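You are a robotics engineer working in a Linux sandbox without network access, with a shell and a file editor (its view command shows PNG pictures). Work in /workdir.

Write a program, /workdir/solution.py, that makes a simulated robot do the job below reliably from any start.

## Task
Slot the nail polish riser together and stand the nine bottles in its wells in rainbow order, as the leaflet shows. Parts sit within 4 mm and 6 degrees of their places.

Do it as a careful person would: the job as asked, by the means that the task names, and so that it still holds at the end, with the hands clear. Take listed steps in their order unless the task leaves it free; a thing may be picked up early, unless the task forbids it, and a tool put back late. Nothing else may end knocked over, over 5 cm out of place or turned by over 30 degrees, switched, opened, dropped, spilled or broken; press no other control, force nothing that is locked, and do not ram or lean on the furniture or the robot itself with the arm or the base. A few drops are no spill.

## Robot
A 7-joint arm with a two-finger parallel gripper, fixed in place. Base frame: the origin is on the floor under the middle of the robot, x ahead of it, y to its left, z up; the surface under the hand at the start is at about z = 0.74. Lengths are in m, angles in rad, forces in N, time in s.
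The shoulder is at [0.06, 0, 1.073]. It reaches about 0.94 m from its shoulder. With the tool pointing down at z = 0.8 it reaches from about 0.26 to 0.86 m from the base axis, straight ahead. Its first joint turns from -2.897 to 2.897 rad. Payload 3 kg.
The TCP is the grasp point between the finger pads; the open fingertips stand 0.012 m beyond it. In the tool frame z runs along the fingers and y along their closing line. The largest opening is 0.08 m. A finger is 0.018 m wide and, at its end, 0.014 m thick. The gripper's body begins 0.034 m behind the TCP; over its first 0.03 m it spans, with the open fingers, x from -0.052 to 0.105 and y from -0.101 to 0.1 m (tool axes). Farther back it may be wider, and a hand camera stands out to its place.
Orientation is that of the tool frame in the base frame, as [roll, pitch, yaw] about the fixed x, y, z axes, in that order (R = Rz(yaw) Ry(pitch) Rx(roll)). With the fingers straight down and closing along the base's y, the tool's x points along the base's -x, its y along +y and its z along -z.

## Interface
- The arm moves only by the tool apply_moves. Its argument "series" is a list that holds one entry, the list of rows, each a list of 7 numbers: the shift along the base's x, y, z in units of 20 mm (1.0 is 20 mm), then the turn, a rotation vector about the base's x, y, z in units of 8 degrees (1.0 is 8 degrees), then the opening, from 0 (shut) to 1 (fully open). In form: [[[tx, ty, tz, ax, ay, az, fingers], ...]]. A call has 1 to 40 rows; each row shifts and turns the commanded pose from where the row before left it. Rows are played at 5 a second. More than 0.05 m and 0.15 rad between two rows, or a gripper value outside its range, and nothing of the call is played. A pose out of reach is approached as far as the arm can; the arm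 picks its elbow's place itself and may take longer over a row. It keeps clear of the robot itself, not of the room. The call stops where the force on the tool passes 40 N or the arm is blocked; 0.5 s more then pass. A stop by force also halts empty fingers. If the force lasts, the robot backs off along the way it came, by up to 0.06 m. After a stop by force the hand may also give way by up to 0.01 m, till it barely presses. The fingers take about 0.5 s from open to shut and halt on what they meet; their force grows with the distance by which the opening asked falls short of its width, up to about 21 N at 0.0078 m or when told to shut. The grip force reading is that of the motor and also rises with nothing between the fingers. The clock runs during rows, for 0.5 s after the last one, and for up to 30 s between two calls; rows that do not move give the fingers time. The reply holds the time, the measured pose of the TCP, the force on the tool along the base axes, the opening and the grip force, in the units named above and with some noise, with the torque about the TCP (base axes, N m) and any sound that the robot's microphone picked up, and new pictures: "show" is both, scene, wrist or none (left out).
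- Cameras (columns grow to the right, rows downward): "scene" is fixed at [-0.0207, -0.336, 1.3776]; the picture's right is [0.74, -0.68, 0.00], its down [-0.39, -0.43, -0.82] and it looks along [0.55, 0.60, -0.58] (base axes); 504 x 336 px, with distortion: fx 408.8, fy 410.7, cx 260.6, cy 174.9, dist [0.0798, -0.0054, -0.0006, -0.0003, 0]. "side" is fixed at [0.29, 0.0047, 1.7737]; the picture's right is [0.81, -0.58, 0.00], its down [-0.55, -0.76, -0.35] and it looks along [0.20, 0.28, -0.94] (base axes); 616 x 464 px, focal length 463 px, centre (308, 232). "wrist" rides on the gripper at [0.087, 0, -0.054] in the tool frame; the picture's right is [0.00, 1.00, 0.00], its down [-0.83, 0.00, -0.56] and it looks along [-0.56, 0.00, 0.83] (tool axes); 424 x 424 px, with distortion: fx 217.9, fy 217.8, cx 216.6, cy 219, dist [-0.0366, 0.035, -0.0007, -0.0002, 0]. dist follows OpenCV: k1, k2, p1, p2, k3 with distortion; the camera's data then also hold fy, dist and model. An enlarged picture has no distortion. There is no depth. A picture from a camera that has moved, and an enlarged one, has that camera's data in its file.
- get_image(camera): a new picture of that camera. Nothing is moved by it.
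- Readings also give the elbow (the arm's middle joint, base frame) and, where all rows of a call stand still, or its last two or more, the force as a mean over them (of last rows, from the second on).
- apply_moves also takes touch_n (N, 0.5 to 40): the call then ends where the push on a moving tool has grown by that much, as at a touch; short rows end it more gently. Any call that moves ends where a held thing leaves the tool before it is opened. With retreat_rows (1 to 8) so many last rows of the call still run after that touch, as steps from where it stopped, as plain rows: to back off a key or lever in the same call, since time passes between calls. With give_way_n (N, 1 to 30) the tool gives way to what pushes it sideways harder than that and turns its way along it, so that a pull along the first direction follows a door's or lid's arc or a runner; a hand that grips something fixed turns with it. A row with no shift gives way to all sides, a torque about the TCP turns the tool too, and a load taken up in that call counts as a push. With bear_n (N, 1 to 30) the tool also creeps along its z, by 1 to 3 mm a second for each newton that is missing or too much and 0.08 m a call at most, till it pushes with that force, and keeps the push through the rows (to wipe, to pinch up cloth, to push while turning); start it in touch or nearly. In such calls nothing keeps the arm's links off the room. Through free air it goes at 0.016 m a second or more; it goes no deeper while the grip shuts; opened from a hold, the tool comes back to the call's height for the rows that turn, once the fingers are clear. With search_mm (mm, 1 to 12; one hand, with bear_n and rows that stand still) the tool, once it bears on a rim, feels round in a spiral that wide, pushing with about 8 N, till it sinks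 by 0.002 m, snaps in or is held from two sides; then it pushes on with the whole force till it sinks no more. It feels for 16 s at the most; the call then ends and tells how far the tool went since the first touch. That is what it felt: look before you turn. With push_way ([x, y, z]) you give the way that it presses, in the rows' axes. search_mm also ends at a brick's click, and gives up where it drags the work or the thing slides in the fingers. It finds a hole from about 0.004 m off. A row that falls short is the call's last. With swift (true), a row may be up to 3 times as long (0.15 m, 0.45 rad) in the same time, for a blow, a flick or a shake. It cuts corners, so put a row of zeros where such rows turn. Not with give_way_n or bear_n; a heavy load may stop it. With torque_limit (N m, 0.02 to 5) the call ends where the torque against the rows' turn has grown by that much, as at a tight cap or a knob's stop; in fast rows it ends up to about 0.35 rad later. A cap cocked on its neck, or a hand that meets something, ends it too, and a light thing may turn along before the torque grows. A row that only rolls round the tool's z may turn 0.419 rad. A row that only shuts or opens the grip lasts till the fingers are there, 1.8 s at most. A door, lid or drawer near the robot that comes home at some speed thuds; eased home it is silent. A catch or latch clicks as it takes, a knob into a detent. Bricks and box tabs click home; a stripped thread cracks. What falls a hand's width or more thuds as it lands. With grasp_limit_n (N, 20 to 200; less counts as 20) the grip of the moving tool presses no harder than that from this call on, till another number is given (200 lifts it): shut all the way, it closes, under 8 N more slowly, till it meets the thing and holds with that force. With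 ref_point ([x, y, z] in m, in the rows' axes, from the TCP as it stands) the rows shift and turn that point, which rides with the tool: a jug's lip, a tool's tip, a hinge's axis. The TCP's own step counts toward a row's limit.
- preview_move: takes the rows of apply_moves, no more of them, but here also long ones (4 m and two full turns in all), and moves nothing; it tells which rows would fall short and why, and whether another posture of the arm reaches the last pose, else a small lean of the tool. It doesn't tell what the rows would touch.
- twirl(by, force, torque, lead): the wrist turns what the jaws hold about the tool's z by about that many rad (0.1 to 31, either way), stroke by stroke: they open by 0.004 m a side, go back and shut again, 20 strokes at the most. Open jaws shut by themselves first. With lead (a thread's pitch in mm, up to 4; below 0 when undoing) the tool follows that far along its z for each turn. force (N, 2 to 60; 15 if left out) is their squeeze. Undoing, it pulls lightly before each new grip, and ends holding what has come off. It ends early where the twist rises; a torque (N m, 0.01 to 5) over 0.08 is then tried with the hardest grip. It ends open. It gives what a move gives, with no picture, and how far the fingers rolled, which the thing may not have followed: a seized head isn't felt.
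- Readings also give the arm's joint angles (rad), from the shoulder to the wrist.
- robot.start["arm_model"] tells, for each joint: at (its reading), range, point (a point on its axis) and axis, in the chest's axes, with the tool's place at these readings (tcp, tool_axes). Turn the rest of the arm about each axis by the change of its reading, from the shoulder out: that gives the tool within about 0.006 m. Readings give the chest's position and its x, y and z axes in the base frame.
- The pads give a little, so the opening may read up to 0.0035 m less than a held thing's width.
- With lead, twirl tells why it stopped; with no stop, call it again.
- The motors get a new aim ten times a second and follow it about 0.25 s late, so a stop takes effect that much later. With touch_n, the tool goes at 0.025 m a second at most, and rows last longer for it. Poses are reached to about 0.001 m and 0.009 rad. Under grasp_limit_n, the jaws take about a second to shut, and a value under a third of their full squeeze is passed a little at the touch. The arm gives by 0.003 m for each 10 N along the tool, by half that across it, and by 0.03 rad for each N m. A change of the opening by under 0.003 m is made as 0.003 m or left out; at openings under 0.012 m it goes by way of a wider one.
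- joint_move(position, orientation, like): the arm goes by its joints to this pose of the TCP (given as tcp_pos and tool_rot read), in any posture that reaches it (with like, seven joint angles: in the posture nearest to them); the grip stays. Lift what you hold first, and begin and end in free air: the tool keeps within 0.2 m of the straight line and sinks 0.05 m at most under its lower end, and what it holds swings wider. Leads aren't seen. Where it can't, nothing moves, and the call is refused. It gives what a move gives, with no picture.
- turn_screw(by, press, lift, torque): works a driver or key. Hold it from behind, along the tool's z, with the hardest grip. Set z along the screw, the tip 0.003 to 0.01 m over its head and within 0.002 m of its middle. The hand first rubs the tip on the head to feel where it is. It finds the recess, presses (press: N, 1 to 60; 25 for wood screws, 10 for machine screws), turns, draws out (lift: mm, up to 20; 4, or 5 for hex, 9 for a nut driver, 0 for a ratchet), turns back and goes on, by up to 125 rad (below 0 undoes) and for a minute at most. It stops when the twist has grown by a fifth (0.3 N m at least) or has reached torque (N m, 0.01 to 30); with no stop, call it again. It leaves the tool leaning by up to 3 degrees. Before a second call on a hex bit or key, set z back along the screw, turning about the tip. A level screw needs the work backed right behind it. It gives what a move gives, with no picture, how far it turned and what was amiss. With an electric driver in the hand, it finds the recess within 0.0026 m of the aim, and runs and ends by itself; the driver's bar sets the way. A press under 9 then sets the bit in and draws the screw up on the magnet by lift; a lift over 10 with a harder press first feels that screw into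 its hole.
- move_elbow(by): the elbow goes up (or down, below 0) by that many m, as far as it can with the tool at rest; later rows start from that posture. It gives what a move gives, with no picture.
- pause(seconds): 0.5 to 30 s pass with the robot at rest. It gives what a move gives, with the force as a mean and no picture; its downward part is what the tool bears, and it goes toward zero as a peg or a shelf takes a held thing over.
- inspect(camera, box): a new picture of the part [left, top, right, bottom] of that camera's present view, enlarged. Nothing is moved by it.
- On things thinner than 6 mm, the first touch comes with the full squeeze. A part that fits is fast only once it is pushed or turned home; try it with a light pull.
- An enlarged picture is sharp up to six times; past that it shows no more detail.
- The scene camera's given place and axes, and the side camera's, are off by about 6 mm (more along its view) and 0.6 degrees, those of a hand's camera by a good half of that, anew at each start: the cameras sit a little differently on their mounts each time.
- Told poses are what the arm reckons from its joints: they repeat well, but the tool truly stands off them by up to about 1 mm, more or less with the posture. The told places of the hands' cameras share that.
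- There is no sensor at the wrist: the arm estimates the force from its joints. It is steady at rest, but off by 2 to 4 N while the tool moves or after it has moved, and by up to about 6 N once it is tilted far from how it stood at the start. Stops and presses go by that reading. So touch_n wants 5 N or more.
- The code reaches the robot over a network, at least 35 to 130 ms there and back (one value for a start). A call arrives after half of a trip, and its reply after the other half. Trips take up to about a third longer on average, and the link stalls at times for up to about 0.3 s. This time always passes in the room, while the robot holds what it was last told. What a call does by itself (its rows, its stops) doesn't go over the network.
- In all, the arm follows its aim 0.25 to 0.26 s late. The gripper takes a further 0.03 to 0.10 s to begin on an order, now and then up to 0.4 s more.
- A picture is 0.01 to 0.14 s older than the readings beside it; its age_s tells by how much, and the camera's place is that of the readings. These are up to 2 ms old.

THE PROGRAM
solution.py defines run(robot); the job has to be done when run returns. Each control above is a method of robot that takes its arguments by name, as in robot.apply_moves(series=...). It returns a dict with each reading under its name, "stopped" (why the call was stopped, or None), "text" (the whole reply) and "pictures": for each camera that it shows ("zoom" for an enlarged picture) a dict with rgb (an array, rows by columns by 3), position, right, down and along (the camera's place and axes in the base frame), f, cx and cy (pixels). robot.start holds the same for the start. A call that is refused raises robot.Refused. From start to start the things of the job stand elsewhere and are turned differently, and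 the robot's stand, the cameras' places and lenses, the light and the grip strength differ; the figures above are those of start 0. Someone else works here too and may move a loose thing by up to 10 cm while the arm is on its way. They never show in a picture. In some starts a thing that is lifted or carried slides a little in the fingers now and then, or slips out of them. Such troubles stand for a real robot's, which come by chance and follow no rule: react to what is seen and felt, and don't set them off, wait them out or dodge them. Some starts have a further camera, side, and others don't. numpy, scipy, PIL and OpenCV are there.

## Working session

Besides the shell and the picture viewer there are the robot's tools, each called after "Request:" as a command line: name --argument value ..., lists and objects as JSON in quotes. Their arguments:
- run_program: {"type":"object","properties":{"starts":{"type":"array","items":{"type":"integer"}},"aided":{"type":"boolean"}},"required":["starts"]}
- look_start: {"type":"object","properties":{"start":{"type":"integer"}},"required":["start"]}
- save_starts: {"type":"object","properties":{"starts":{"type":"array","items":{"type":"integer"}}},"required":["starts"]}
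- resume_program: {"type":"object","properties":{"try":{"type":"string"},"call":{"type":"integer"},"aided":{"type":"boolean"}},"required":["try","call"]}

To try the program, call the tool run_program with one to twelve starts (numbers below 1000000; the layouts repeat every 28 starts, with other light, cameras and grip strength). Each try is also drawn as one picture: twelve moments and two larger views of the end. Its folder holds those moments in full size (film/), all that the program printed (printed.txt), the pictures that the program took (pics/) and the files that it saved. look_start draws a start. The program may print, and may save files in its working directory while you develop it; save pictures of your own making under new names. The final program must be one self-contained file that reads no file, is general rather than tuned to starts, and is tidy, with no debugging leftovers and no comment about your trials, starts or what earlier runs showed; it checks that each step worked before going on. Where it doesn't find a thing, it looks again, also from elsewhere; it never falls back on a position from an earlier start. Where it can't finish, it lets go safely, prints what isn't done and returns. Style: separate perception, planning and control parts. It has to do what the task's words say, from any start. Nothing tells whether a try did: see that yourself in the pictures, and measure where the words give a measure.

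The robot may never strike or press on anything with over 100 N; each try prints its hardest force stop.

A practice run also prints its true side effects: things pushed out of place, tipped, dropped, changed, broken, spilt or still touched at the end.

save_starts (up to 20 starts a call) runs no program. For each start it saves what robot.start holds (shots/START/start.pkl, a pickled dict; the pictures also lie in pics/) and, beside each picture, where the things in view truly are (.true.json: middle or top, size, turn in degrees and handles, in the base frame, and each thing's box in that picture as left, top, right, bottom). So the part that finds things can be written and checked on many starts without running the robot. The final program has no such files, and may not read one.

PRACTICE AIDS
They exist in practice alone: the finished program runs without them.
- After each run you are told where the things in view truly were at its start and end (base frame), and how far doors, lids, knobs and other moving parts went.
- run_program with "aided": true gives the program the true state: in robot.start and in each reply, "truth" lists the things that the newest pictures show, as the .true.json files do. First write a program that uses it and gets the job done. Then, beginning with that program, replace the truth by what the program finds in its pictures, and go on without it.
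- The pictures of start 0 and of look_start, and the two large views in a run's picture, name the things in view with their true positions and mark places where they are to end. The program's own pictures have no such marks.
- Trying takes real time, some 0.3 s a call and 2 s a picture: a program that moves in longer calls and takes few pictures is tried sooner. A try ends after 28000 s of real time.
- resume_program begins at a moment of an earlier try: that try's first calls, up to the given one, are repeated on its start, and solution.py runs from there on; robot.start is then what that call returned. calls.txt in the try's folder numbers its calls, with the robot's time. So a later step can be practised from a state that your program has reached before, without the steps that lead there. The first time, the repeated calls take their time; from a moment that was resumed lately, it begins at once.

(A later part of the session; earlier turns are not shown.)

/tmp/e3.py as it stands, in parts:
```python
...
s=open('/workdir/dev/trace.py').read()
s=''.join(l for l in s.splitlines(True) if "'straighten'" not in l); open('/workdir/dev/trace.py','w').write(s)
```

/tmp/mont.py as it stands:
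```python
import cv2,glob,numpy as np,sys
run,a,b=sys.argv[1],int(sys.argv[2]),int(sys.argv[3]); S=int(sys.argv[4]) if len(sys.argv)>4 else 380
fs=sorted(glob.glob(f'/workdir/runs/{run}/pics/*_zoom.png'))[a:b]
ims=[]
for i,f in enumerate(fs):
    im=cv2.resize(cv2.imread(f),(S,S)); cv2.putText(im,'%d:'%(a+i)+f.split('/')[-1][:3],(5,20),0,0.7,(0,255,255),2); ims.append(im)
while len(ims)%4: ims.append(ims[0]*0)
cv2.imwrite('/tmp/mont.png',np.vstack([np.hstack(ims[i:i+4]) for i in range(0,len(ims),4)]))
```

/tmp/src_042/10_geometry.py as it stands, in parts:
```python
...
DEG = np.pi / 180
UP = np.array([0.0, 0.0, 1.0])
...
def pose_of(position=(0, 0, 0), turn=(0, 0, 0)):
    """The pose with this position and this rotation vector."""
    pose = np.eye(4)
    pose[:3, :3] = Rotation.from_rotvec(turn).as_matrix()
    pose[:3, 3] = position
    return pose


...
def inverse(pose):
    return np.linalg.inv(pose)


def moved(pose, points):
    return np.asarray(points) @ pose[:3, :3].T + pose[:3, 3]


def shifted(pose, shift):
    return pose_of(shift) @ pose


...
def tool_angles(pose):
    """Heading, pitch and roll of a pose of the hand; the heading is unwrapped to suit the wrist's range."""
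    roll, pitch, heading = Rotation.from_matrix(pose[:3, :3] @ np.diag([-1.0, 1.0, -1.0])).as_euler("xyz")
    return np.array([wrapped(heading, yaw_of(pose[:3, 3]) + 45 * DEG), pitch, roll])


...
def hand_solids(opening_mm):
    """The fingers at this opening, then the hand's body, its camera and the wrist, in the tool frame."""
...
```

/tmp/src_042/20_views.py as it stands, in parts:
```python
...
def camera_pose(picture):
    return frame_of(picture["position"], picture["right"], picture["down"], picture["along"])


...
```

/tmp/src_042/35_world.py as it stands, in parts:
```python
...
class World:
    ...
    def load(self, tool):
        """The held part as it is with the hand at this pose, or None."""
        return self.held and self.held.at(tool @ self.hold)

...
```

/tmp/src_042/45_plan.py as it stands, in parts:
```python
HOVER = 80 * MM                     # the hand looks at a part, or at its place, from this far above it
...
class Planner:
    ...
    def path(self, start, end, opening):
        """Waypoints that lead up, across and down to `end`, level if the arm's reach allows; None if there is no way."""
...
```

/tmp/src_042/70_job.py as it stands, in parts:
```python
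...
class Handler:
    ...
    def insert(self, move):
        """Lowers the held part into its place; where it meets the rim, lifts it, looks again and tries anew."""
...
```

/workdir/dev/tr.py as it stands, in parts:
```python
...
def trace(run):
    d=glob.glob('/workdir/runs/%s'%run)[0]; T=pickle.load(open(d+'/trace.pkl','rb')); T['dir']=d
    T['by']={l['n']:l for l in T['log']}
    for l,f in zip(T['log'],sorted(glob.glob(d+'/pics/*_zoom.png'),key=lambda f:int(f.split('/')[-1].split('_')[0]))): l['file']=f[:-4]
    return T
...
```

View /tmp/mont.png

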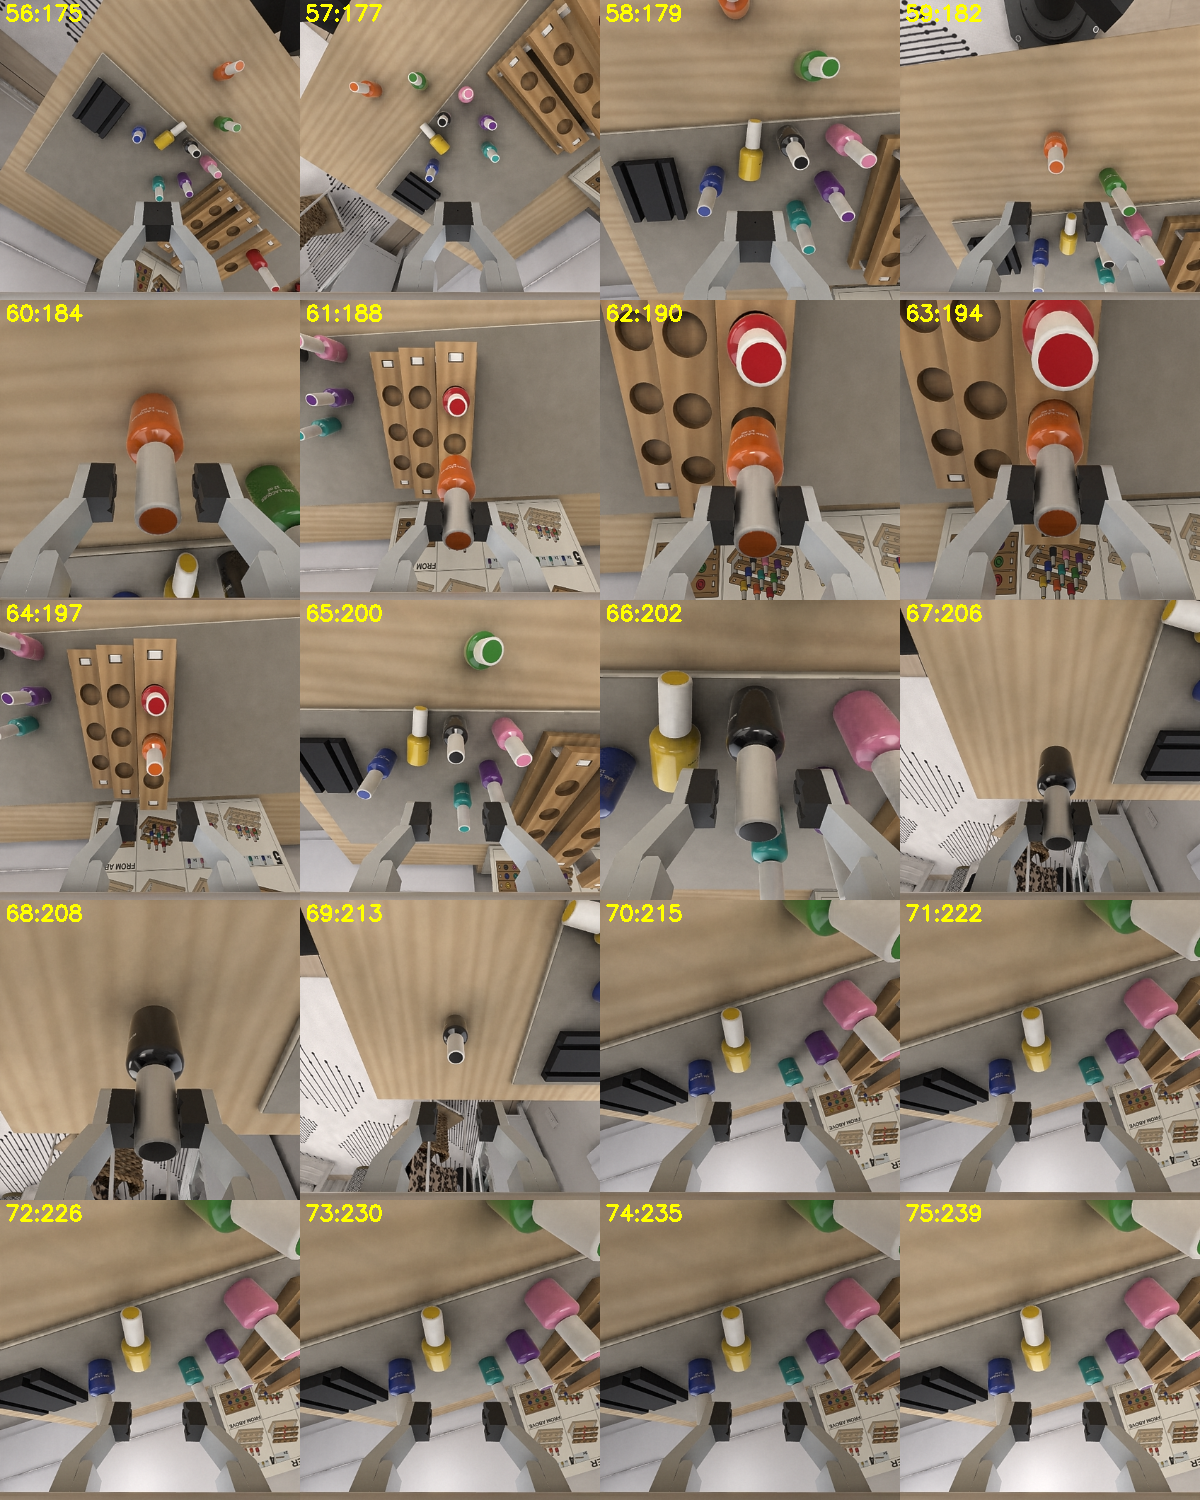

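```bash
cd /workdir/dev; cat > /tmp/t81.py <<'E'
import sys; sys.path.insert(0,'/workdir/dev')
from tr import *
start=pickle.load(open('/workdir/shots/207/start.pkl','rb'))
tcp=pose_of(start['tcp_pos'],Rotation.from_euler('xyz',start['tool_rot']).as_rotvec()); eye=inverse(tcp)@camera_pose(start['pictures']['wrist'])
fs=sorted(glob.glob('/workdir/runs/044_start207/pics/*_zoom.json'))
np.set_printoptions(precision=4)
for k in list(range(70,93)):
    tool=camera_pose(json.load(open(fs[k])))@inverse(eye)
    low=shifted(tool,-UP*HOVER*(k not in (90,92)))
    zs=[moved(low,s.corners)[:,2].min() for s in hand_solids(34)]
    print(k,tool[:3,3],(tool_angles(tool)/DEG).round(1),'lowest tip %.4f cam %.4f body %.4f'%(min(zs[:6]),zs[9],min(zs[6:9])), 'cam at',moved(low,hand_solids(34)[9].corners).mean(0))
T=trace('044_start207'); l=T['log'][-1]; print(l['world']['felt'], l['mount'])
for n,p,lost in l['world']['things']: print(n,p[:3,3])
E
python /tmp/t81.py; python /tmp/mont.py 044_start207 88 92 380
```

```text
70 [0.4112 0.3546 0.8463] [ 29.  -22.3  16.1] lowest tip 0.7441 cam 0.7513 body 0.7623 cam at [0.3312 0.2921 0.7844]
71 [0.4117 0.3541 0.8465] [ 28.6 -22.7  16.4] lowest tip 0.7442 cam 0.7505 body 0.7618 cam at [0.3313 0.2918 0.7838]
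72 [0.4119 0.3551 0.846 ] [ 28.6 -22.7  16.4] lowest tip 0.7437 cam 0.7500 body 0.7613 cam at [0.3315 0.2928 0.7833]
73 [0.4116 0.3552 0.8461] [ 28.8 -23.   16. ] lowest tip 0.7439 cam 0.7496 body 0.7619 cam at [0.331  0.2929 0.7828]
74 [0.4119 0.3554 0.8458] [ 28.8 -23.   16. ] lowest tip 0.7436 cam 0.7493 body 0.7616 cam at [0.3313 0.2931 0.7825]
75 [0.4118 0.3557 0.8462] [ 28.8 -23.   16. ] lowest tip 0.7441 cam 0.7498 body 0.7621 cam at [0.3312 0.2934 0.783 ]
76 [0.4116 0.355  0.8452] [ 28.7 -23.4  16.3] lowest tip 0.7429 cam 0.7478 body 0.7603 cam at [0.331  0.2926 0.7812]
77 [0.4118 0.3556 0.8455] [ 28.7 -23.4  16.3] lowest tip 0.7432 cam 0.7481 body 0.7606 cam at [0.3312 0.2932 0.7815]
78 [0.4114 0.3551 0.846 ] [ 28.7 -23.4  16.3] lowest tip 0.7437 cam 0.7486 body 0.7611 cam at [0.3308 0.2927 0.782 ]
79 [0.4116 0.3558 0.8458] [ 28.7 -23.4  16.3] lowest tip 0.7435 cam 0.7484 body 0.7609 cam at [0.331  0.2934 0.7818]
80 [0.4111 0.3552 0.8459] [ 28.7 -23.4  16.3] lowest tip 0.7436 cam 0.7485 body 0.7610 cam at [0.3305 0.2928 0.7819]
81 [0.4118 0.3556 0.8458] [ 28.7 -23.4  16.3] lowest tip 0.7435 cam 0.7484 body 0.7609 cam at [0.3312 0.2932 0.7818]
82 [0.4117 0.3559 0.8456] [ 28.7 -23.4  16.3] lowest tip 0.7433 cam 0.7482 body 0.7607 cam at [0.3311 0.2935 0.7816]
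83 [0.4117 0.3553 0.8458] [ 28.7 -23.4  16.3] lowest tip 0.7435 cam 0.7484 body 0.7609 cam at [0.3311 0.2929 0.7818]
84 [0.4124 0.3557 0.8462] [ 28.7 -23.4  16.3] lowest tip 0.7439 cam 0.7488 body 0.7613 cam at [0.3318 0.2933 0.7822]
85 [0.4119 0.3555 0.8461] [ 28.7 -23.4  16.3] lowest tip 0.7438 cam 0.7487 body 0.7612 cam at [0.3313 0.2931 0.7821]
86 [0.4119 0.3552 0.846 ] [ 28.7 -23.4  16.3] lowest tip 0.7437 cam 0.7486 body 0.7612 cam at [0.3313 0.2928 0.782 ]
87 [0.4115 0.356  0.8455] [ 28.7 -23.4  16.3] lowest tip 0.7432 cam 0.7481 body 0.7606 cam at [0.3309 0.2936 0.7815]
88 [0.4118 0.3559 0.8452] [ 28.7 -23.4  16.3] lowest tip 0.7429 cam 0.7478 body 0.7603 cam at [0.3312 0.2935 0.7812]
89 [0.4114 0.3556 0.8455] [ 28.7 -23.4  16.3] lowest tip 0.7432 cam 0.7481 body 0.7606 cam at [0.3308 0.2932 0.7815]
90 [0.4115 0.3557 0.7702] [ 28.7 -23.5  15.9] lowest tip 0.7481 cam 0.7528 body 0.7659 cam at [0.3307 0.2936 0.7861]
91 [0.361  0.7116 0.9881] [-32.2  66.4   0.9] lowest tip 0.8949 cam 0.9821 body 0.8770 cam at [0.3755 0.7014 1.0098]
92 [0.3592 0.7113 0.9299] [-32.2  66.3   0.9] lowest tip 0.9167 cam 1.0039 body 0.8988 cam at [0.3737 0.7011 1.0316]
[[ 0.7089  0.7053  0.      0.3703]
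 [-0.7053  0.7089  0.      0.6382]
 [ 0.      0.      1.      0.74  ]
 [ 0.      0.      0.      1.    ]] [[ 1.      0.0045  0.0045 -0.0033]
 [-0.0045  1.      0.0015 -0.0009]
 [-0.0045 -0.0015  1.      0.0017]
 [ 0.      0.      0.      1.    ]]
base [0.342  0.6388 0.7473]
panel 1 [0.2637 0.5687 0.7529]
panel 2 [0.5916 0.2825 0.7522]
shelf 1 [0.1178 0.7841 0.7475]
shelf 2 [0.0732 0.7211 0.7472]
shelf 3 [0.2174 0.8572 0.7478]
red [0.5678 0.4019 0.7482]
orange [0.3209 0.2497 0.7394]
yellow [0.4745 0.414  0.7484]
green [0.3137 0.3534 0.74  ]
teal [0.4676 0.4939 0.7475]
blue [0.5022 0.3602 0.7479]
purple [0.4035 0.4879 0.7476]
pink [0.3458 0.4456 0.7474]
black [0.39   0.3969 0.7476]
```

View /tmp/mont.png

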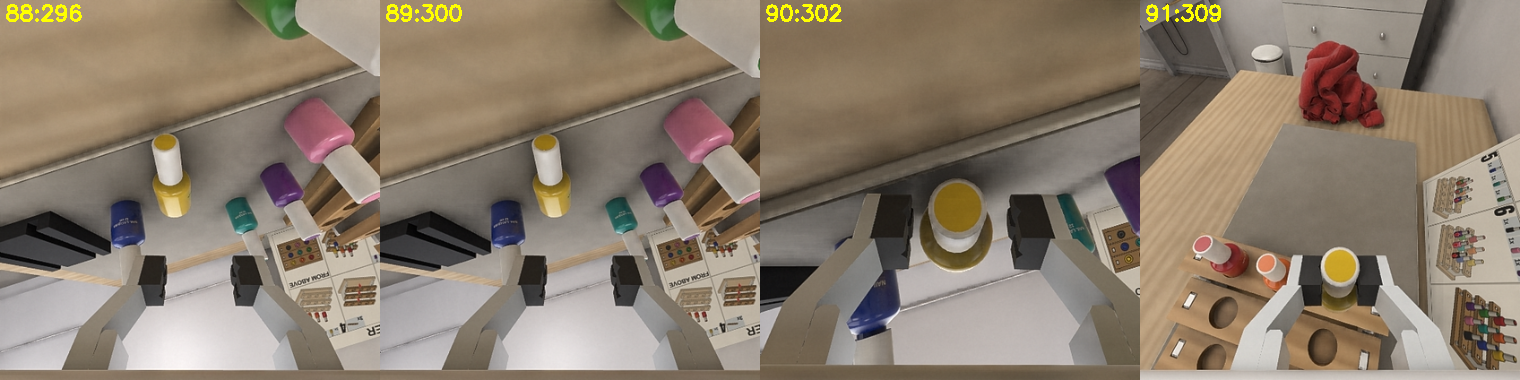

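```bash
cd /workdir; ls; cmp solution.py /tmp/final_042.py && echo same; wc -l src/*.py; cat src/45_plan.py
```

```text
dev
pics
runs
shots
solution.py
src
start0
same
   394 src/10_geometry.py
   124 src/20_views.py
   203 src/25_fit.py
   237 src/30_find.py
   275 src/35_world.py
    55 src/40_reach.py
   391 src/45_plan.py
    84 src/60_control.py
   405 src/70_job.py
  2168 total


HOVER = 80 * MM                     # the hand looks at a part, or at its place, from this far above it
CRUISE_Z = FELT_Z + BOTTLE_HEIGHT + 15 * MM    # fingers and load cross the table at this height at least
EYE = np.array([87, 0, -54]) * MM   # the camera's place on the hand
ROOMY = 12 * MM                     # more clearance than this is no better


class Space:
    """Tells how far the hand, the arm and a load stay from the given things and from the surroundings."""

    def __init__(self, world, things):
        self.world, self.things = world, things
        self.points = np.vstack([moved(thing.pose, thing.shape.skin) for thing in things] + [np.zeros((0, 3))])

    def near(self, point, radius):
        return self.points[(np.abs(self.points - point) < radius).all(1)]

    def hand(self, tool, opening):
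        solids = hand_solids(round(opening / MM))
        corners = moved(tool, np.vstack([solid.corners for solid in solids]))
        if room_at(corners, self.world.floor).min() < 0.9 * MM:
            return -1.0
        local = moved(inverse(tool), self.points)
        local = local[(np.abs(local[:, :2]) < 0.14).all(1) & (local[:, 2] < 0.045)]
        gaps = [solid.gap(local).min(initial=np.inf) for solid in solids]
        return min(*gaps, room_at(corners, [self.world.leaflet]).min() - 8 * MM)

    def forearm(self, joints):
        along = np.linspace(joints[3], joints[4], 6)
        gaps = [np.linalg.norm(self.near(point, 0.1) - point, axis=1).min(initial=np.inf) for point in along]
        return min(*gaps, room_at(along, self.world.floor + [self.world.leaflet]).min()) - 75 * MM

    def sight(self, tool, target):
        """How far the line from the hand's camera to just short of the target passes from everything."""
        eye = moved(tool, EYE)
        line = eye + np.outer(np.linspace(0.1, 0.7, 9), target - eye)
        return np.linalg.norm(self.near(line[4], 0.08)[:, None] - line, axis=-1).min(initial=np.inf)

    def load(self, part):
        return min(room_at(self.near(part.middle, part.shape.radius + 30 * MM), [part]).min(initial=np.inf),
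                   room_at(moved(part.pose, part.shape.corners), [self.world.leaflet]).min())

    def pins(self, part):
        """Whether another part lies on this one or stands over it, so that it can't be lifted."""
        parts = Space(self.world, [thing for thing in self.things if thing not in self.world.clutter.values()])
        rooms = [parts.load(part.at(shifted(part.pose, UP * lift))) for lift in (0, 10 * MM, 25 * MM, 50 * MM)]
        return min(rooms) < min(rooms[0], 0) - 2.5 * MM


@dataclass(eq=False)
class Grip:
    """A way to hold a part: the hand's pose in the part's frame, the width between the pads, and a cost."""
    pose: np.ndarray
    width: float
    cost: float


def tip_grip(edge, heading, pitch, width, cost):
    """A slanted grip with the fingertips' lower edge at this point; in mm and degrees."""
    pose = tool_pose((0, 0, 0), heading * DEG, pitch * DEG)
    return Grip(shifted(pose, (np.array(edge) - pose[:3, :3] @ (-9, 0, 12)) * MM), width * MM, cost)


def panel_grips():
    """By the faces of the high end; lying, by the sides of the highest tab, or from its foot to a lower tab."""
    standing = [Grip(tool_pose((0, y * MM, z * MM), heading * DEG, pitch * DEG), 8 * MM, cost + abs(pitch) / 30)
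                for y, z, heading, cost in ((36, 74, 90, 0), (50, 78, 90, 0.5), (36, 74, -90, 2))
                for pitch in (0, -15, 15, -30, 30)]
    by_tab = [tip_grip((side * depth, 50, z), heading, pitch, 16, 5 - depth)
              for side, heading in ((-1, 180), (1, 0)) for depth in (2.8, 1.5, 0.2)
              for pitch, z in ((-45, 92.5), (-55, 95.5), (-62, 98.7), (-90, 103.5))]
    across = [Grip(pose_of((0, y, height / 2), (0, side * np.pi / 2, 0)) @ tool_pose(UP * (12 - depth) * MM, heading * DEG),
                   height, 7 - depth)
              for y, height in zip(STEP_Y[:2], TREAD_Z + TAB_HEIGHT)
              for side in (-1, 1) for heading in (-90, 90) for depth in (2.8, 0.2)]
    return standing + by_tab + across


def shelf_grips():
    """Across its width from above; by the web between two wells when it is far off; or by an end, to turn it over."""
    level = [Grip(tool_pose((x * MM, 0, BOARD + abs(pitch) / 15 * MM), 0, pitch * DEG), 46 * MM, (x / 45) ** 2 + abs(pitch) / 30)
             for x in (0, -20, 20, -40, 40, -60, 60, -85, 85) for pitch in (0, -12, 12, -24, 24, -36, 36)]
    by_web = [tip_grip((x, y, 8.5), 90, pitch, 31, 5) for x in (-30, 30) for y, pitch in ((3.6, 32), (1.3, 40), (-0.8, 48))]
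    by_end = [tip_grip((96, 0, z), heading, pitch, 46, 7) for z, heading, pitch in ((2.5, 0, 45), (13.5, 180, -135))]
    on_edge = [Grip(pose_of(UP * BOARD / 2, (side * np.pi / 2, 0, 0)) @ tip_grip((96, 0, 0), 0, 45, 0, 0).pose, BOARD, 7)
               for side in (-1, 1)]
    return level + by_web + by_end + on_edge


def bottle_grips():
    """By the cap, from above or at a slant that lets it be picked up lying and put down standing; or by the body."""
    steep = [Grip(tool_pose((0, 0, 68 * MM), 0, pitch * DEG), 17.5 * MM, abs(pitch) / 30) for pitch in (0, -10, 10, -22, 22)]
    slanted = [Grip(tool_pose((np.sign(pitch) * 3 * MM, 0, 65 * MM), 0, pitch * DEG), 17.5 * MM, 1)
               for pitch in (-35, 35, -42, 42, -50, 50, -58, 58, -66, 66)]
    by_body = [Grip(tool_pose((side * 3 * MM, 0, 22 * MM), 0, side * 90 * DEG), 30 * MM, 3) for side in (-1, 1)]
    return steep + slanted + by_body


GRIPS = {PANEL: panel_grips(), SHELF: shelf_grips(), BOTTLE: bottle_grips()}
# The ways to set a part down: as it goes into the riser, and in between when it has to be turned for that.
UPRIGHT = {shape: [flat_pose(0, 0, 0, yaw * DEG) for yaw in range(0, turn, 45)]
           for shape, turn in ((PANEL, 360), (SHELF, 180), (BOTTLE, 45))}
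SIDEWAYS = {shape: [flat_pose(0, 0, 0, yaw * DEG) @ resting(shape, 0, side) for yaw in range(0, 360, 45) for side in sides]
            for shape, sides in ((PANEL, (-90, 90)), (SHELF, (90,)), (BOTTLE, (90,)))}


@dataclass
class Stance:
    """The hand at a part: the part's pose, the hand's pose, how far the fingers open there, and a cost."""
    part: np.ndarray
    tool: np.ndarray
    opening: float
    cost: float


def spun(shape, poses):
    """The (cost, pose) pairs with all their twins; a twin costs the more, the farther it is turned."""
    turning = 0.3 * (shape is BOTTLE)
    return [(cost + turning * (1 - twin[0, 0]), pose @ twin) for cost, pose in poses for twin in twins(shape)]


def best_stance(reach, space, shape, poses, grip, margins):
    """Of the part's (cost, pose) pairs, the one at which the hand has this grip most easily; None if it can't."""
    options = []
    for cost, pose in spun(shape, poses):
        tool = pose @ grip.pose
        lean = np.arccos(np.clip(-tool[2, 2], -1, 1))
        if lean < 68 * DEG and abs(tool[2, 1]) < 0.5:
            options.append((cost + lean / (60 * DEG) + 5 * abs(tool[2, 1]), pose, tool))
    if not options:
        return None
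    spare, joints = reach.solve([shifted(tool, UP * lift) for lift in (0, HOVER) for _, _, tool in options])
    spare = spare.reshape(2, -1).min(0)
    costs = np.array([option[0] for option in options]) + 2 * ramp(spare, 0.25, 0)
    best = None
    for i in [i for i in np.argsort(costs) if spare[i] > 0][:60]:
        if best and costs[i] >= best.cost:
            break
        _, pose, tool = options[i]
        rooms = [min(space.hand(tool, grip.width + 2 * margin), margin + 4 * MM) for margin in margins]
        opening = grip.width + 2 * margins[np.argmax(rooms)]
        room = min(max(rooms), space.forearm(joints[i]))
        if room > 1.5 * MM:
            room = min(room, *(space.hand(shifted(tool, UP * lift), opening) for lift in (15 * MM, 35 * MM, 60 * MM)))
        cost = costs[i] + 3 * ramp(room, min(ROOMY, max(margins) + 4 * MM), 0) ** 2
        cost += 2 * ramp(space.sight(tool, moved(pose, shape.middle)), 14 * MM, 4 * MM)
        if room > 1.5 * MM and (best is None or cost < best.cost):
            best = Stance(pose, tool, opening, cost)
    return best


def pick_stance(reach, space, part, grip):
    pose = space.world.on_floor(part)
    if part.shape is BOTTLE:
        heading = yaw_of(pose[:3, 2] if tilt_of(pose) > 5 * DEG else pose[:3, 3])
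        pose = aligned(BOTTLE, pose, flat_pose(0, 0, 0, heading))
    return best_stance(reach, space, part.shape, [(0, pose)], grip, np.array([8, 6, 4, 2.5]) * MM)


def put_stance(reach, space, shape, goals, grip):
    return best_stance(reach, space, shape, goals, grip, [4 * MM])


@dataclass
class Move:
    """A part's way, in one grip, from where it is to its place or else to a free spot."""
    part: Thing
    grip: Grip
    pick: Stance
    put: Stance
    cost: float
    place: Place = None
    setbacks: int = 0


def plan_move(reach, part, goals, space, tried=()):
    """The easiest move of the part to one of the (cost, pose) goals, or None."""
    if space.pins(part):
        return None
    best = None
    costs = {grip: grip.cost + 0.3 * tried.count((part.name, grip)) ** 2 for grip in GRIPS[part.shape]}
    for grip, cost in sorted(costs.items(), key=lambda entry: entry[1]):
        limit = best.cost if best else np.inf
        pick = pick_stance(reach, space, part, grip) if cost < limit else None
        put = put_stance(reach, space, part.shape, goals, grip) if pick and cost + pick.cost < limit else None
        if put and cost + pick.cost + put.cost < limit:
            best = Move(part, grip, pick, put, cost + pick.cost + put.cost)
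    return best


def free_spots(world, part, rests=UPRIGHT, away_from=None):
    """(cost, pose) pairs at which the part can be set down on the felt or the table, well clear of all else."""
    grid = Grid(world.felt, (-0.44, 0.44), (-0.34, 0.14), 20 * MM)
    spots = grid.points(0).reshape(-1, 3)
    radii = np.linalg.norm(spots[:, :2], axis=1)
    spots = spots[(radii > 0.38) & (radii < 0.74)]
    if away_from is not None:
        spots = spots[np.linalg.norm((spots - away_from.middle)[:, :2], axis=1) > 0.17]
    places = []
    for rest in rests[part.shape]:
        turned = flat_pose(0, 0, 0, yaw_of(world.felt[:3, 0])) @ rest
        outline = spots[:, None] + moved(turned, part.shape.skin[::len(part.shape.skin) // 40]) * (1, 1, 0)
        inset = world.felt_inset(outline)
        on_felt, on_table = inset.min(1) > 12 * MM, inset.max(1) < -12 * MM
        room = room_at(outline + UP * (FELT_Z + 8 * MM), world.things(without=[part])).min(1)
        room = np.minimum(room, room_at(outline + UP * (FELT_Z + 8 * MM), [world.base]).min(1) - 35 * MM)
        room = np.minimum(room, moved(inverse(world.felt), outline)[..., 1].min(1) - TABLE_Y[0])
        for i in np.flatnonzero((on_felt | on_table) & (room > 30 * MM)):
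            pose = shifted(turned, spots[i] + UP * (FELT_Z if on_felt[i] else TABLE_Z))
            places.append((2 * ramp(room[i], 0.09, 0.03) + 2 * distance(pose, part.pose) + 0.3 * on_table[i], pose))
    chosen = []
    for cost, pose in sorted(places, key=lambda place: place[0]):
        if all(distance(pose, other) > 70 * MM or not np.allclose(pose[:3, :3], other[:3, :3]) for _, other in chosen):
            chosen.append((cost, pose))
            if len(chosen) == 12 + 3 * len(rests[part.shape]):
                break
    return chosen


def poses_between(a, b, stride, swing):
    """Poses from after `a` to `b`, at most `stride` and about `swing` apart, turning within the wrist's range."""
    start, end = tool_angles(a), tool_angles(b)
    count = int(max(1, np.ceil(distance(a, b) / stride), np.ceil(np.abs(end - start).sum() / swing)))
    return [tool_pose(a[:3, 3] + t * (b[:3, 3] - a[:3, 3]), *(start + t * (end - start)))
            for t in np.arange(1, count + 1) / count]


class Planner:
    """Chooses what to move next and by which way, from what the world model holds."""

    def __init__(self, reach, world):
        self.reach, self.world = reach, world
        self.tried = []     # the (part name, grip) pairs used so far; the same again costs more

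    def space(self, *without):
        return Space(self.world, self.world.things(without=without))

    def open_places(self):
        """The empty places of the leaflet's first step that isn't done."""
        for step in (PLACES[:2], PLACES[2:3], PLACES[3:4], PLACES[4:5], PLACES[5:8], PLACES[8:11], PLACES[11:]):
            if places := [place for place in step if place not in self.world.seated]:
                return places
        return []

    def tasks(self):
        """The (part, place) pairs of which one is to be done next."""
        return [(part, place) for place in self.open_places() for part in self.world.loose() if place.takes(part)]

    def next_move(self):
        """The next move of the job, a move that makes it possible, or None."""
        tasks = self.tasks()
        move = None if self.world.seated else self.out_of_the_way()
        if move is None:
            moves = filter(None, (self.into_place(part, place, self.space(part)) for part, place in tasks))
            move = min(moves, key=lambda move: move.cost + 30 * self.overhang(move.place), default=None)
        for part, place in tasks:
            move = move or self.regrip(part, place, self.space(part)) or self.unblock(part, place)
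        return move

    def overhang(self, place):
        """How far out on the raised side this place is, where the base lies across the felt's edge and can rock."""
        base = self.world.base
        inset = self.world.felt_inset(moved(base.pose @ place.pose, place.shape.middle))
        return max(0, inset if tilt_of(base.pose) > 1.5 * DEG else -inset)

    def seat_for(self, part, place):
        """The place's seat as a list of goals, which is empty while a loose part lies in the way."""
        seat = self.world.seat(place)
        in_the_way = [other for other in self.world.loose() if other.name != part.name
                      and any(gap_between(part.at(shifted(seat, UP * lift)), other) < 0 for lift in (0, 40 * MM))]
        return [] if in_the_way else [(0, seat)]

    def into_place(self, part, place, space):
        move = plan_move(self.reach, part, self.seat_for(part, place), space, self.tried)
        if move:
            move.place = place
        return move

    def set_aside(self, part, space, away_from=None):
        return plan_move(self.reach, part, free_spots(self.world, part, away_from=away_from), space, self.tried)

    def regrip(self, part, place, space):
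        """A move to a free spot from which the part can go on; it may have to be laid another way first."""
        onward = self.space(part)
        spots = [spot for spot in free_spots(self.world, part) if self.into_place(part.at(spot[1]), place, onward)]
        move = plan_move(self.reach, part, spots, space, self.tried)
        if move is None and tilt_of(part.pose) > 20 * DEG:
            turned = [spot for spot in free_spots(self.world, part, SIDEWAYS)
                      if plan_move(self.reach, part.at(spot[1]), spots[:4], onward)]
            move = plan_move(self.reach, part, turned, space, self.tried)
        return move

    def unblock(self, part, place):
        """A move that takes away a loose part which keeps the hand from this one."""
        loose = [other for other in self.world.loose() if other is not part]
        bare = self.space(part, *loose)
        wish = self.into_place(part, place, bare) or self.regrip(part, place, bare)
        if wish is None:
            return None

        def room(other):
            space = Space(self.world, [other])
            return min(space.hand(wish.pick.tool, wish.pick.opening), space.hand(wish.put.tool, wish.put.opening),
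                       space.load(part.at(shifted(part.pose, UP * 20 * MM))), space.load(part.at(wish.put.part)))

        for other in sorted(loose, key=room):
            move = self.set_aside(other, self.space(other), part) if room(other) < 40 * MM else None
            if move:
                return move
        return None

    def out_of_the_way(self):
        """A move for a part that would be much harder to get at once the riser stands beside it, or None."""
        def effort(part, things):
            space = Space(self.world, things)
            stances = ((grip, pick_stance(self.reach, space, part, grip)) for grip in GRIPS[part.shape])
            return min((grip.cost + stance.cost for grip, stance in stances if stance), default=np.inf)

        base = self.world.base
        for part in self.world.loose():
            if part.shape is not PANEL and gap_between(part, base) < 0.1:
                before = PLACES[:4] if part.shape is SHELF else [place for place in PLACES if place.name != part.name]
                riser = [Thing(place.name, place.shape, base.pose @ place.pose) for place in before]
                if effort(part, [base] + riser) > effort(part, [base]) + 3:
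                    if move := self.set_aside(part, self.space(part)):
                        return move
        return None

    def put_down(self, move):
        """Plans the second half of the move anew for the way its part is really held. Returns whether there is one."""
        world, space = self.world, self.space()
        grip = Grip(inverse(world.hold), move.grip.width, 0)
        if move.place and (world.base.lost or move.place not in self.open_places()):
            return self.put_away(move, away_from=world.base)
        goals = self.seat_for(move.part, move.place) if move.place else [(0, move.put.part)]
        put = put_stance(self.reach, space, move.part.shape, goals, grip)
        if put is None or not (move.place or space.load(move.part.at(put.part)) > 10 * MM):
            return self.put_away(move)
        move.put = put
        return True

    def put_away(self, move, away_from=None):
        """Sends the held part to a free spot instead. Returns whether there is one."""
        part, grip = move.part, Grip(inverse(self.world.hold), move.grip.width, 0)
        spots = [(cost + extra, pose) for rests, extra in ((UPRIGHT, 0), (SIDEWAYS, 3))
                 for cost, pose in free_spots(self.world, part, rests, away_from)]
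        put = put_stance(self.reach, self.space(), part.shape, spots, grip)
        move.place, move.put = None, put or move.put
        return put is not None

    def are_free(self, poses, opening, margin, least_spare=-0.05):
        """For each pose, whether the arm reaches it and stays this far from everything, also a little lower."""
        space = self.space()
        spare, joints = self.reach.solve(poses)
        for pose, travel, links in zip(poses, spare, joints):
            lower = shifted(pose, -UP * 15 * MM)
            load = self.world.load(lower)
            yield (travel >= least_spare and min(space.hand(lower, opening), space.forearm(links)) > margin
                   and (load is None or min(space.load(load), lowest_of(load) - FELT_Z) > margin))

    def path(self, start, end, opening):
        """Waypoints that lead up, across and down to `end`, level if the arm's reach allows; None if there is no way."""
        load = self.world.load(start)
        hanging = start[2, 3] - lowest_of(load) if load else 20 * MM
        lowest = CRUISE_Z + hanging if distance(start, end) > 30 * MM else 0
        low, high = (max(z, lowest) for z in sorted((start[2, 3], end[2, 3])))
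        heights = [*np.arange(high, 1.25, 15 * MM), *np.arange(high, low - 1 * MM, -15 * MM), low]
        middle = (start[:3, 3] + end[:3, 3]) / 2
        detour = tool_pose((*unit(middle[:2]) * 0.52, 0), (tool_angles(start)[0] + tool_angles(end)[0]) / 2)
        least_spare = min(-0.05, *self.reach.solve([start])[0])
        for corners, height in itertools.product(([start, end], [start, detour, end]), heights):
            raised = [shifted(pose, UP * max(0, height - pose[2, 3])) for pose in corners]
            poses = [pose for a, b in zip(raised, raised[1:]) for pose in poses_between(a, b, 30 * MM, 0.2)]
            if self.reach.solve(raised[:1])[0][0] >= least_spare and all(self.are_free(poses, opening, 8 * MM, least_spare)):
                return raised + [end]
        return None

    @staticmethod
    def resting_pose(tool):
        """A pose of the hand high in free air, on the side of the robot on which it is now."""
        return tool_pose((*unit(tool[:2, 3]) * 0.56, TABLE_Z + 0.34), yaw_of(tool[:3, 3]))

    def viewpoint(self, eye, target, away, heading, pitch):
        """A pose of the hand near this heading and pitch with `target` this far ahead of its camera, or None."""
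        options = sorted(itertools.product((0, -30, 30, -60, 60), (0, -10, 10, -20, 20, -32, 32)),
                         key=lambda change: abs(change[0]) / 2 + abs(change[1]))
        poses = [tool_pose((0, 0, 0), heading + turn * DEG, pitch + lean * DEG) for turn, lean in options]
        poses = [shifted(pose, target - moved(pose @ eye, UP * away)) for pose in poses]
        poses = [pose for pose, spare in zip(poses, self.reach.solve(poses)[0]) if spare > 0.05 and pose[2, 3] > TABLE_Z + 0.17]
        return next(itertools.compress(poses, self.are_free(poses, OPEN, 30 * MM)), None) if poses else None
```

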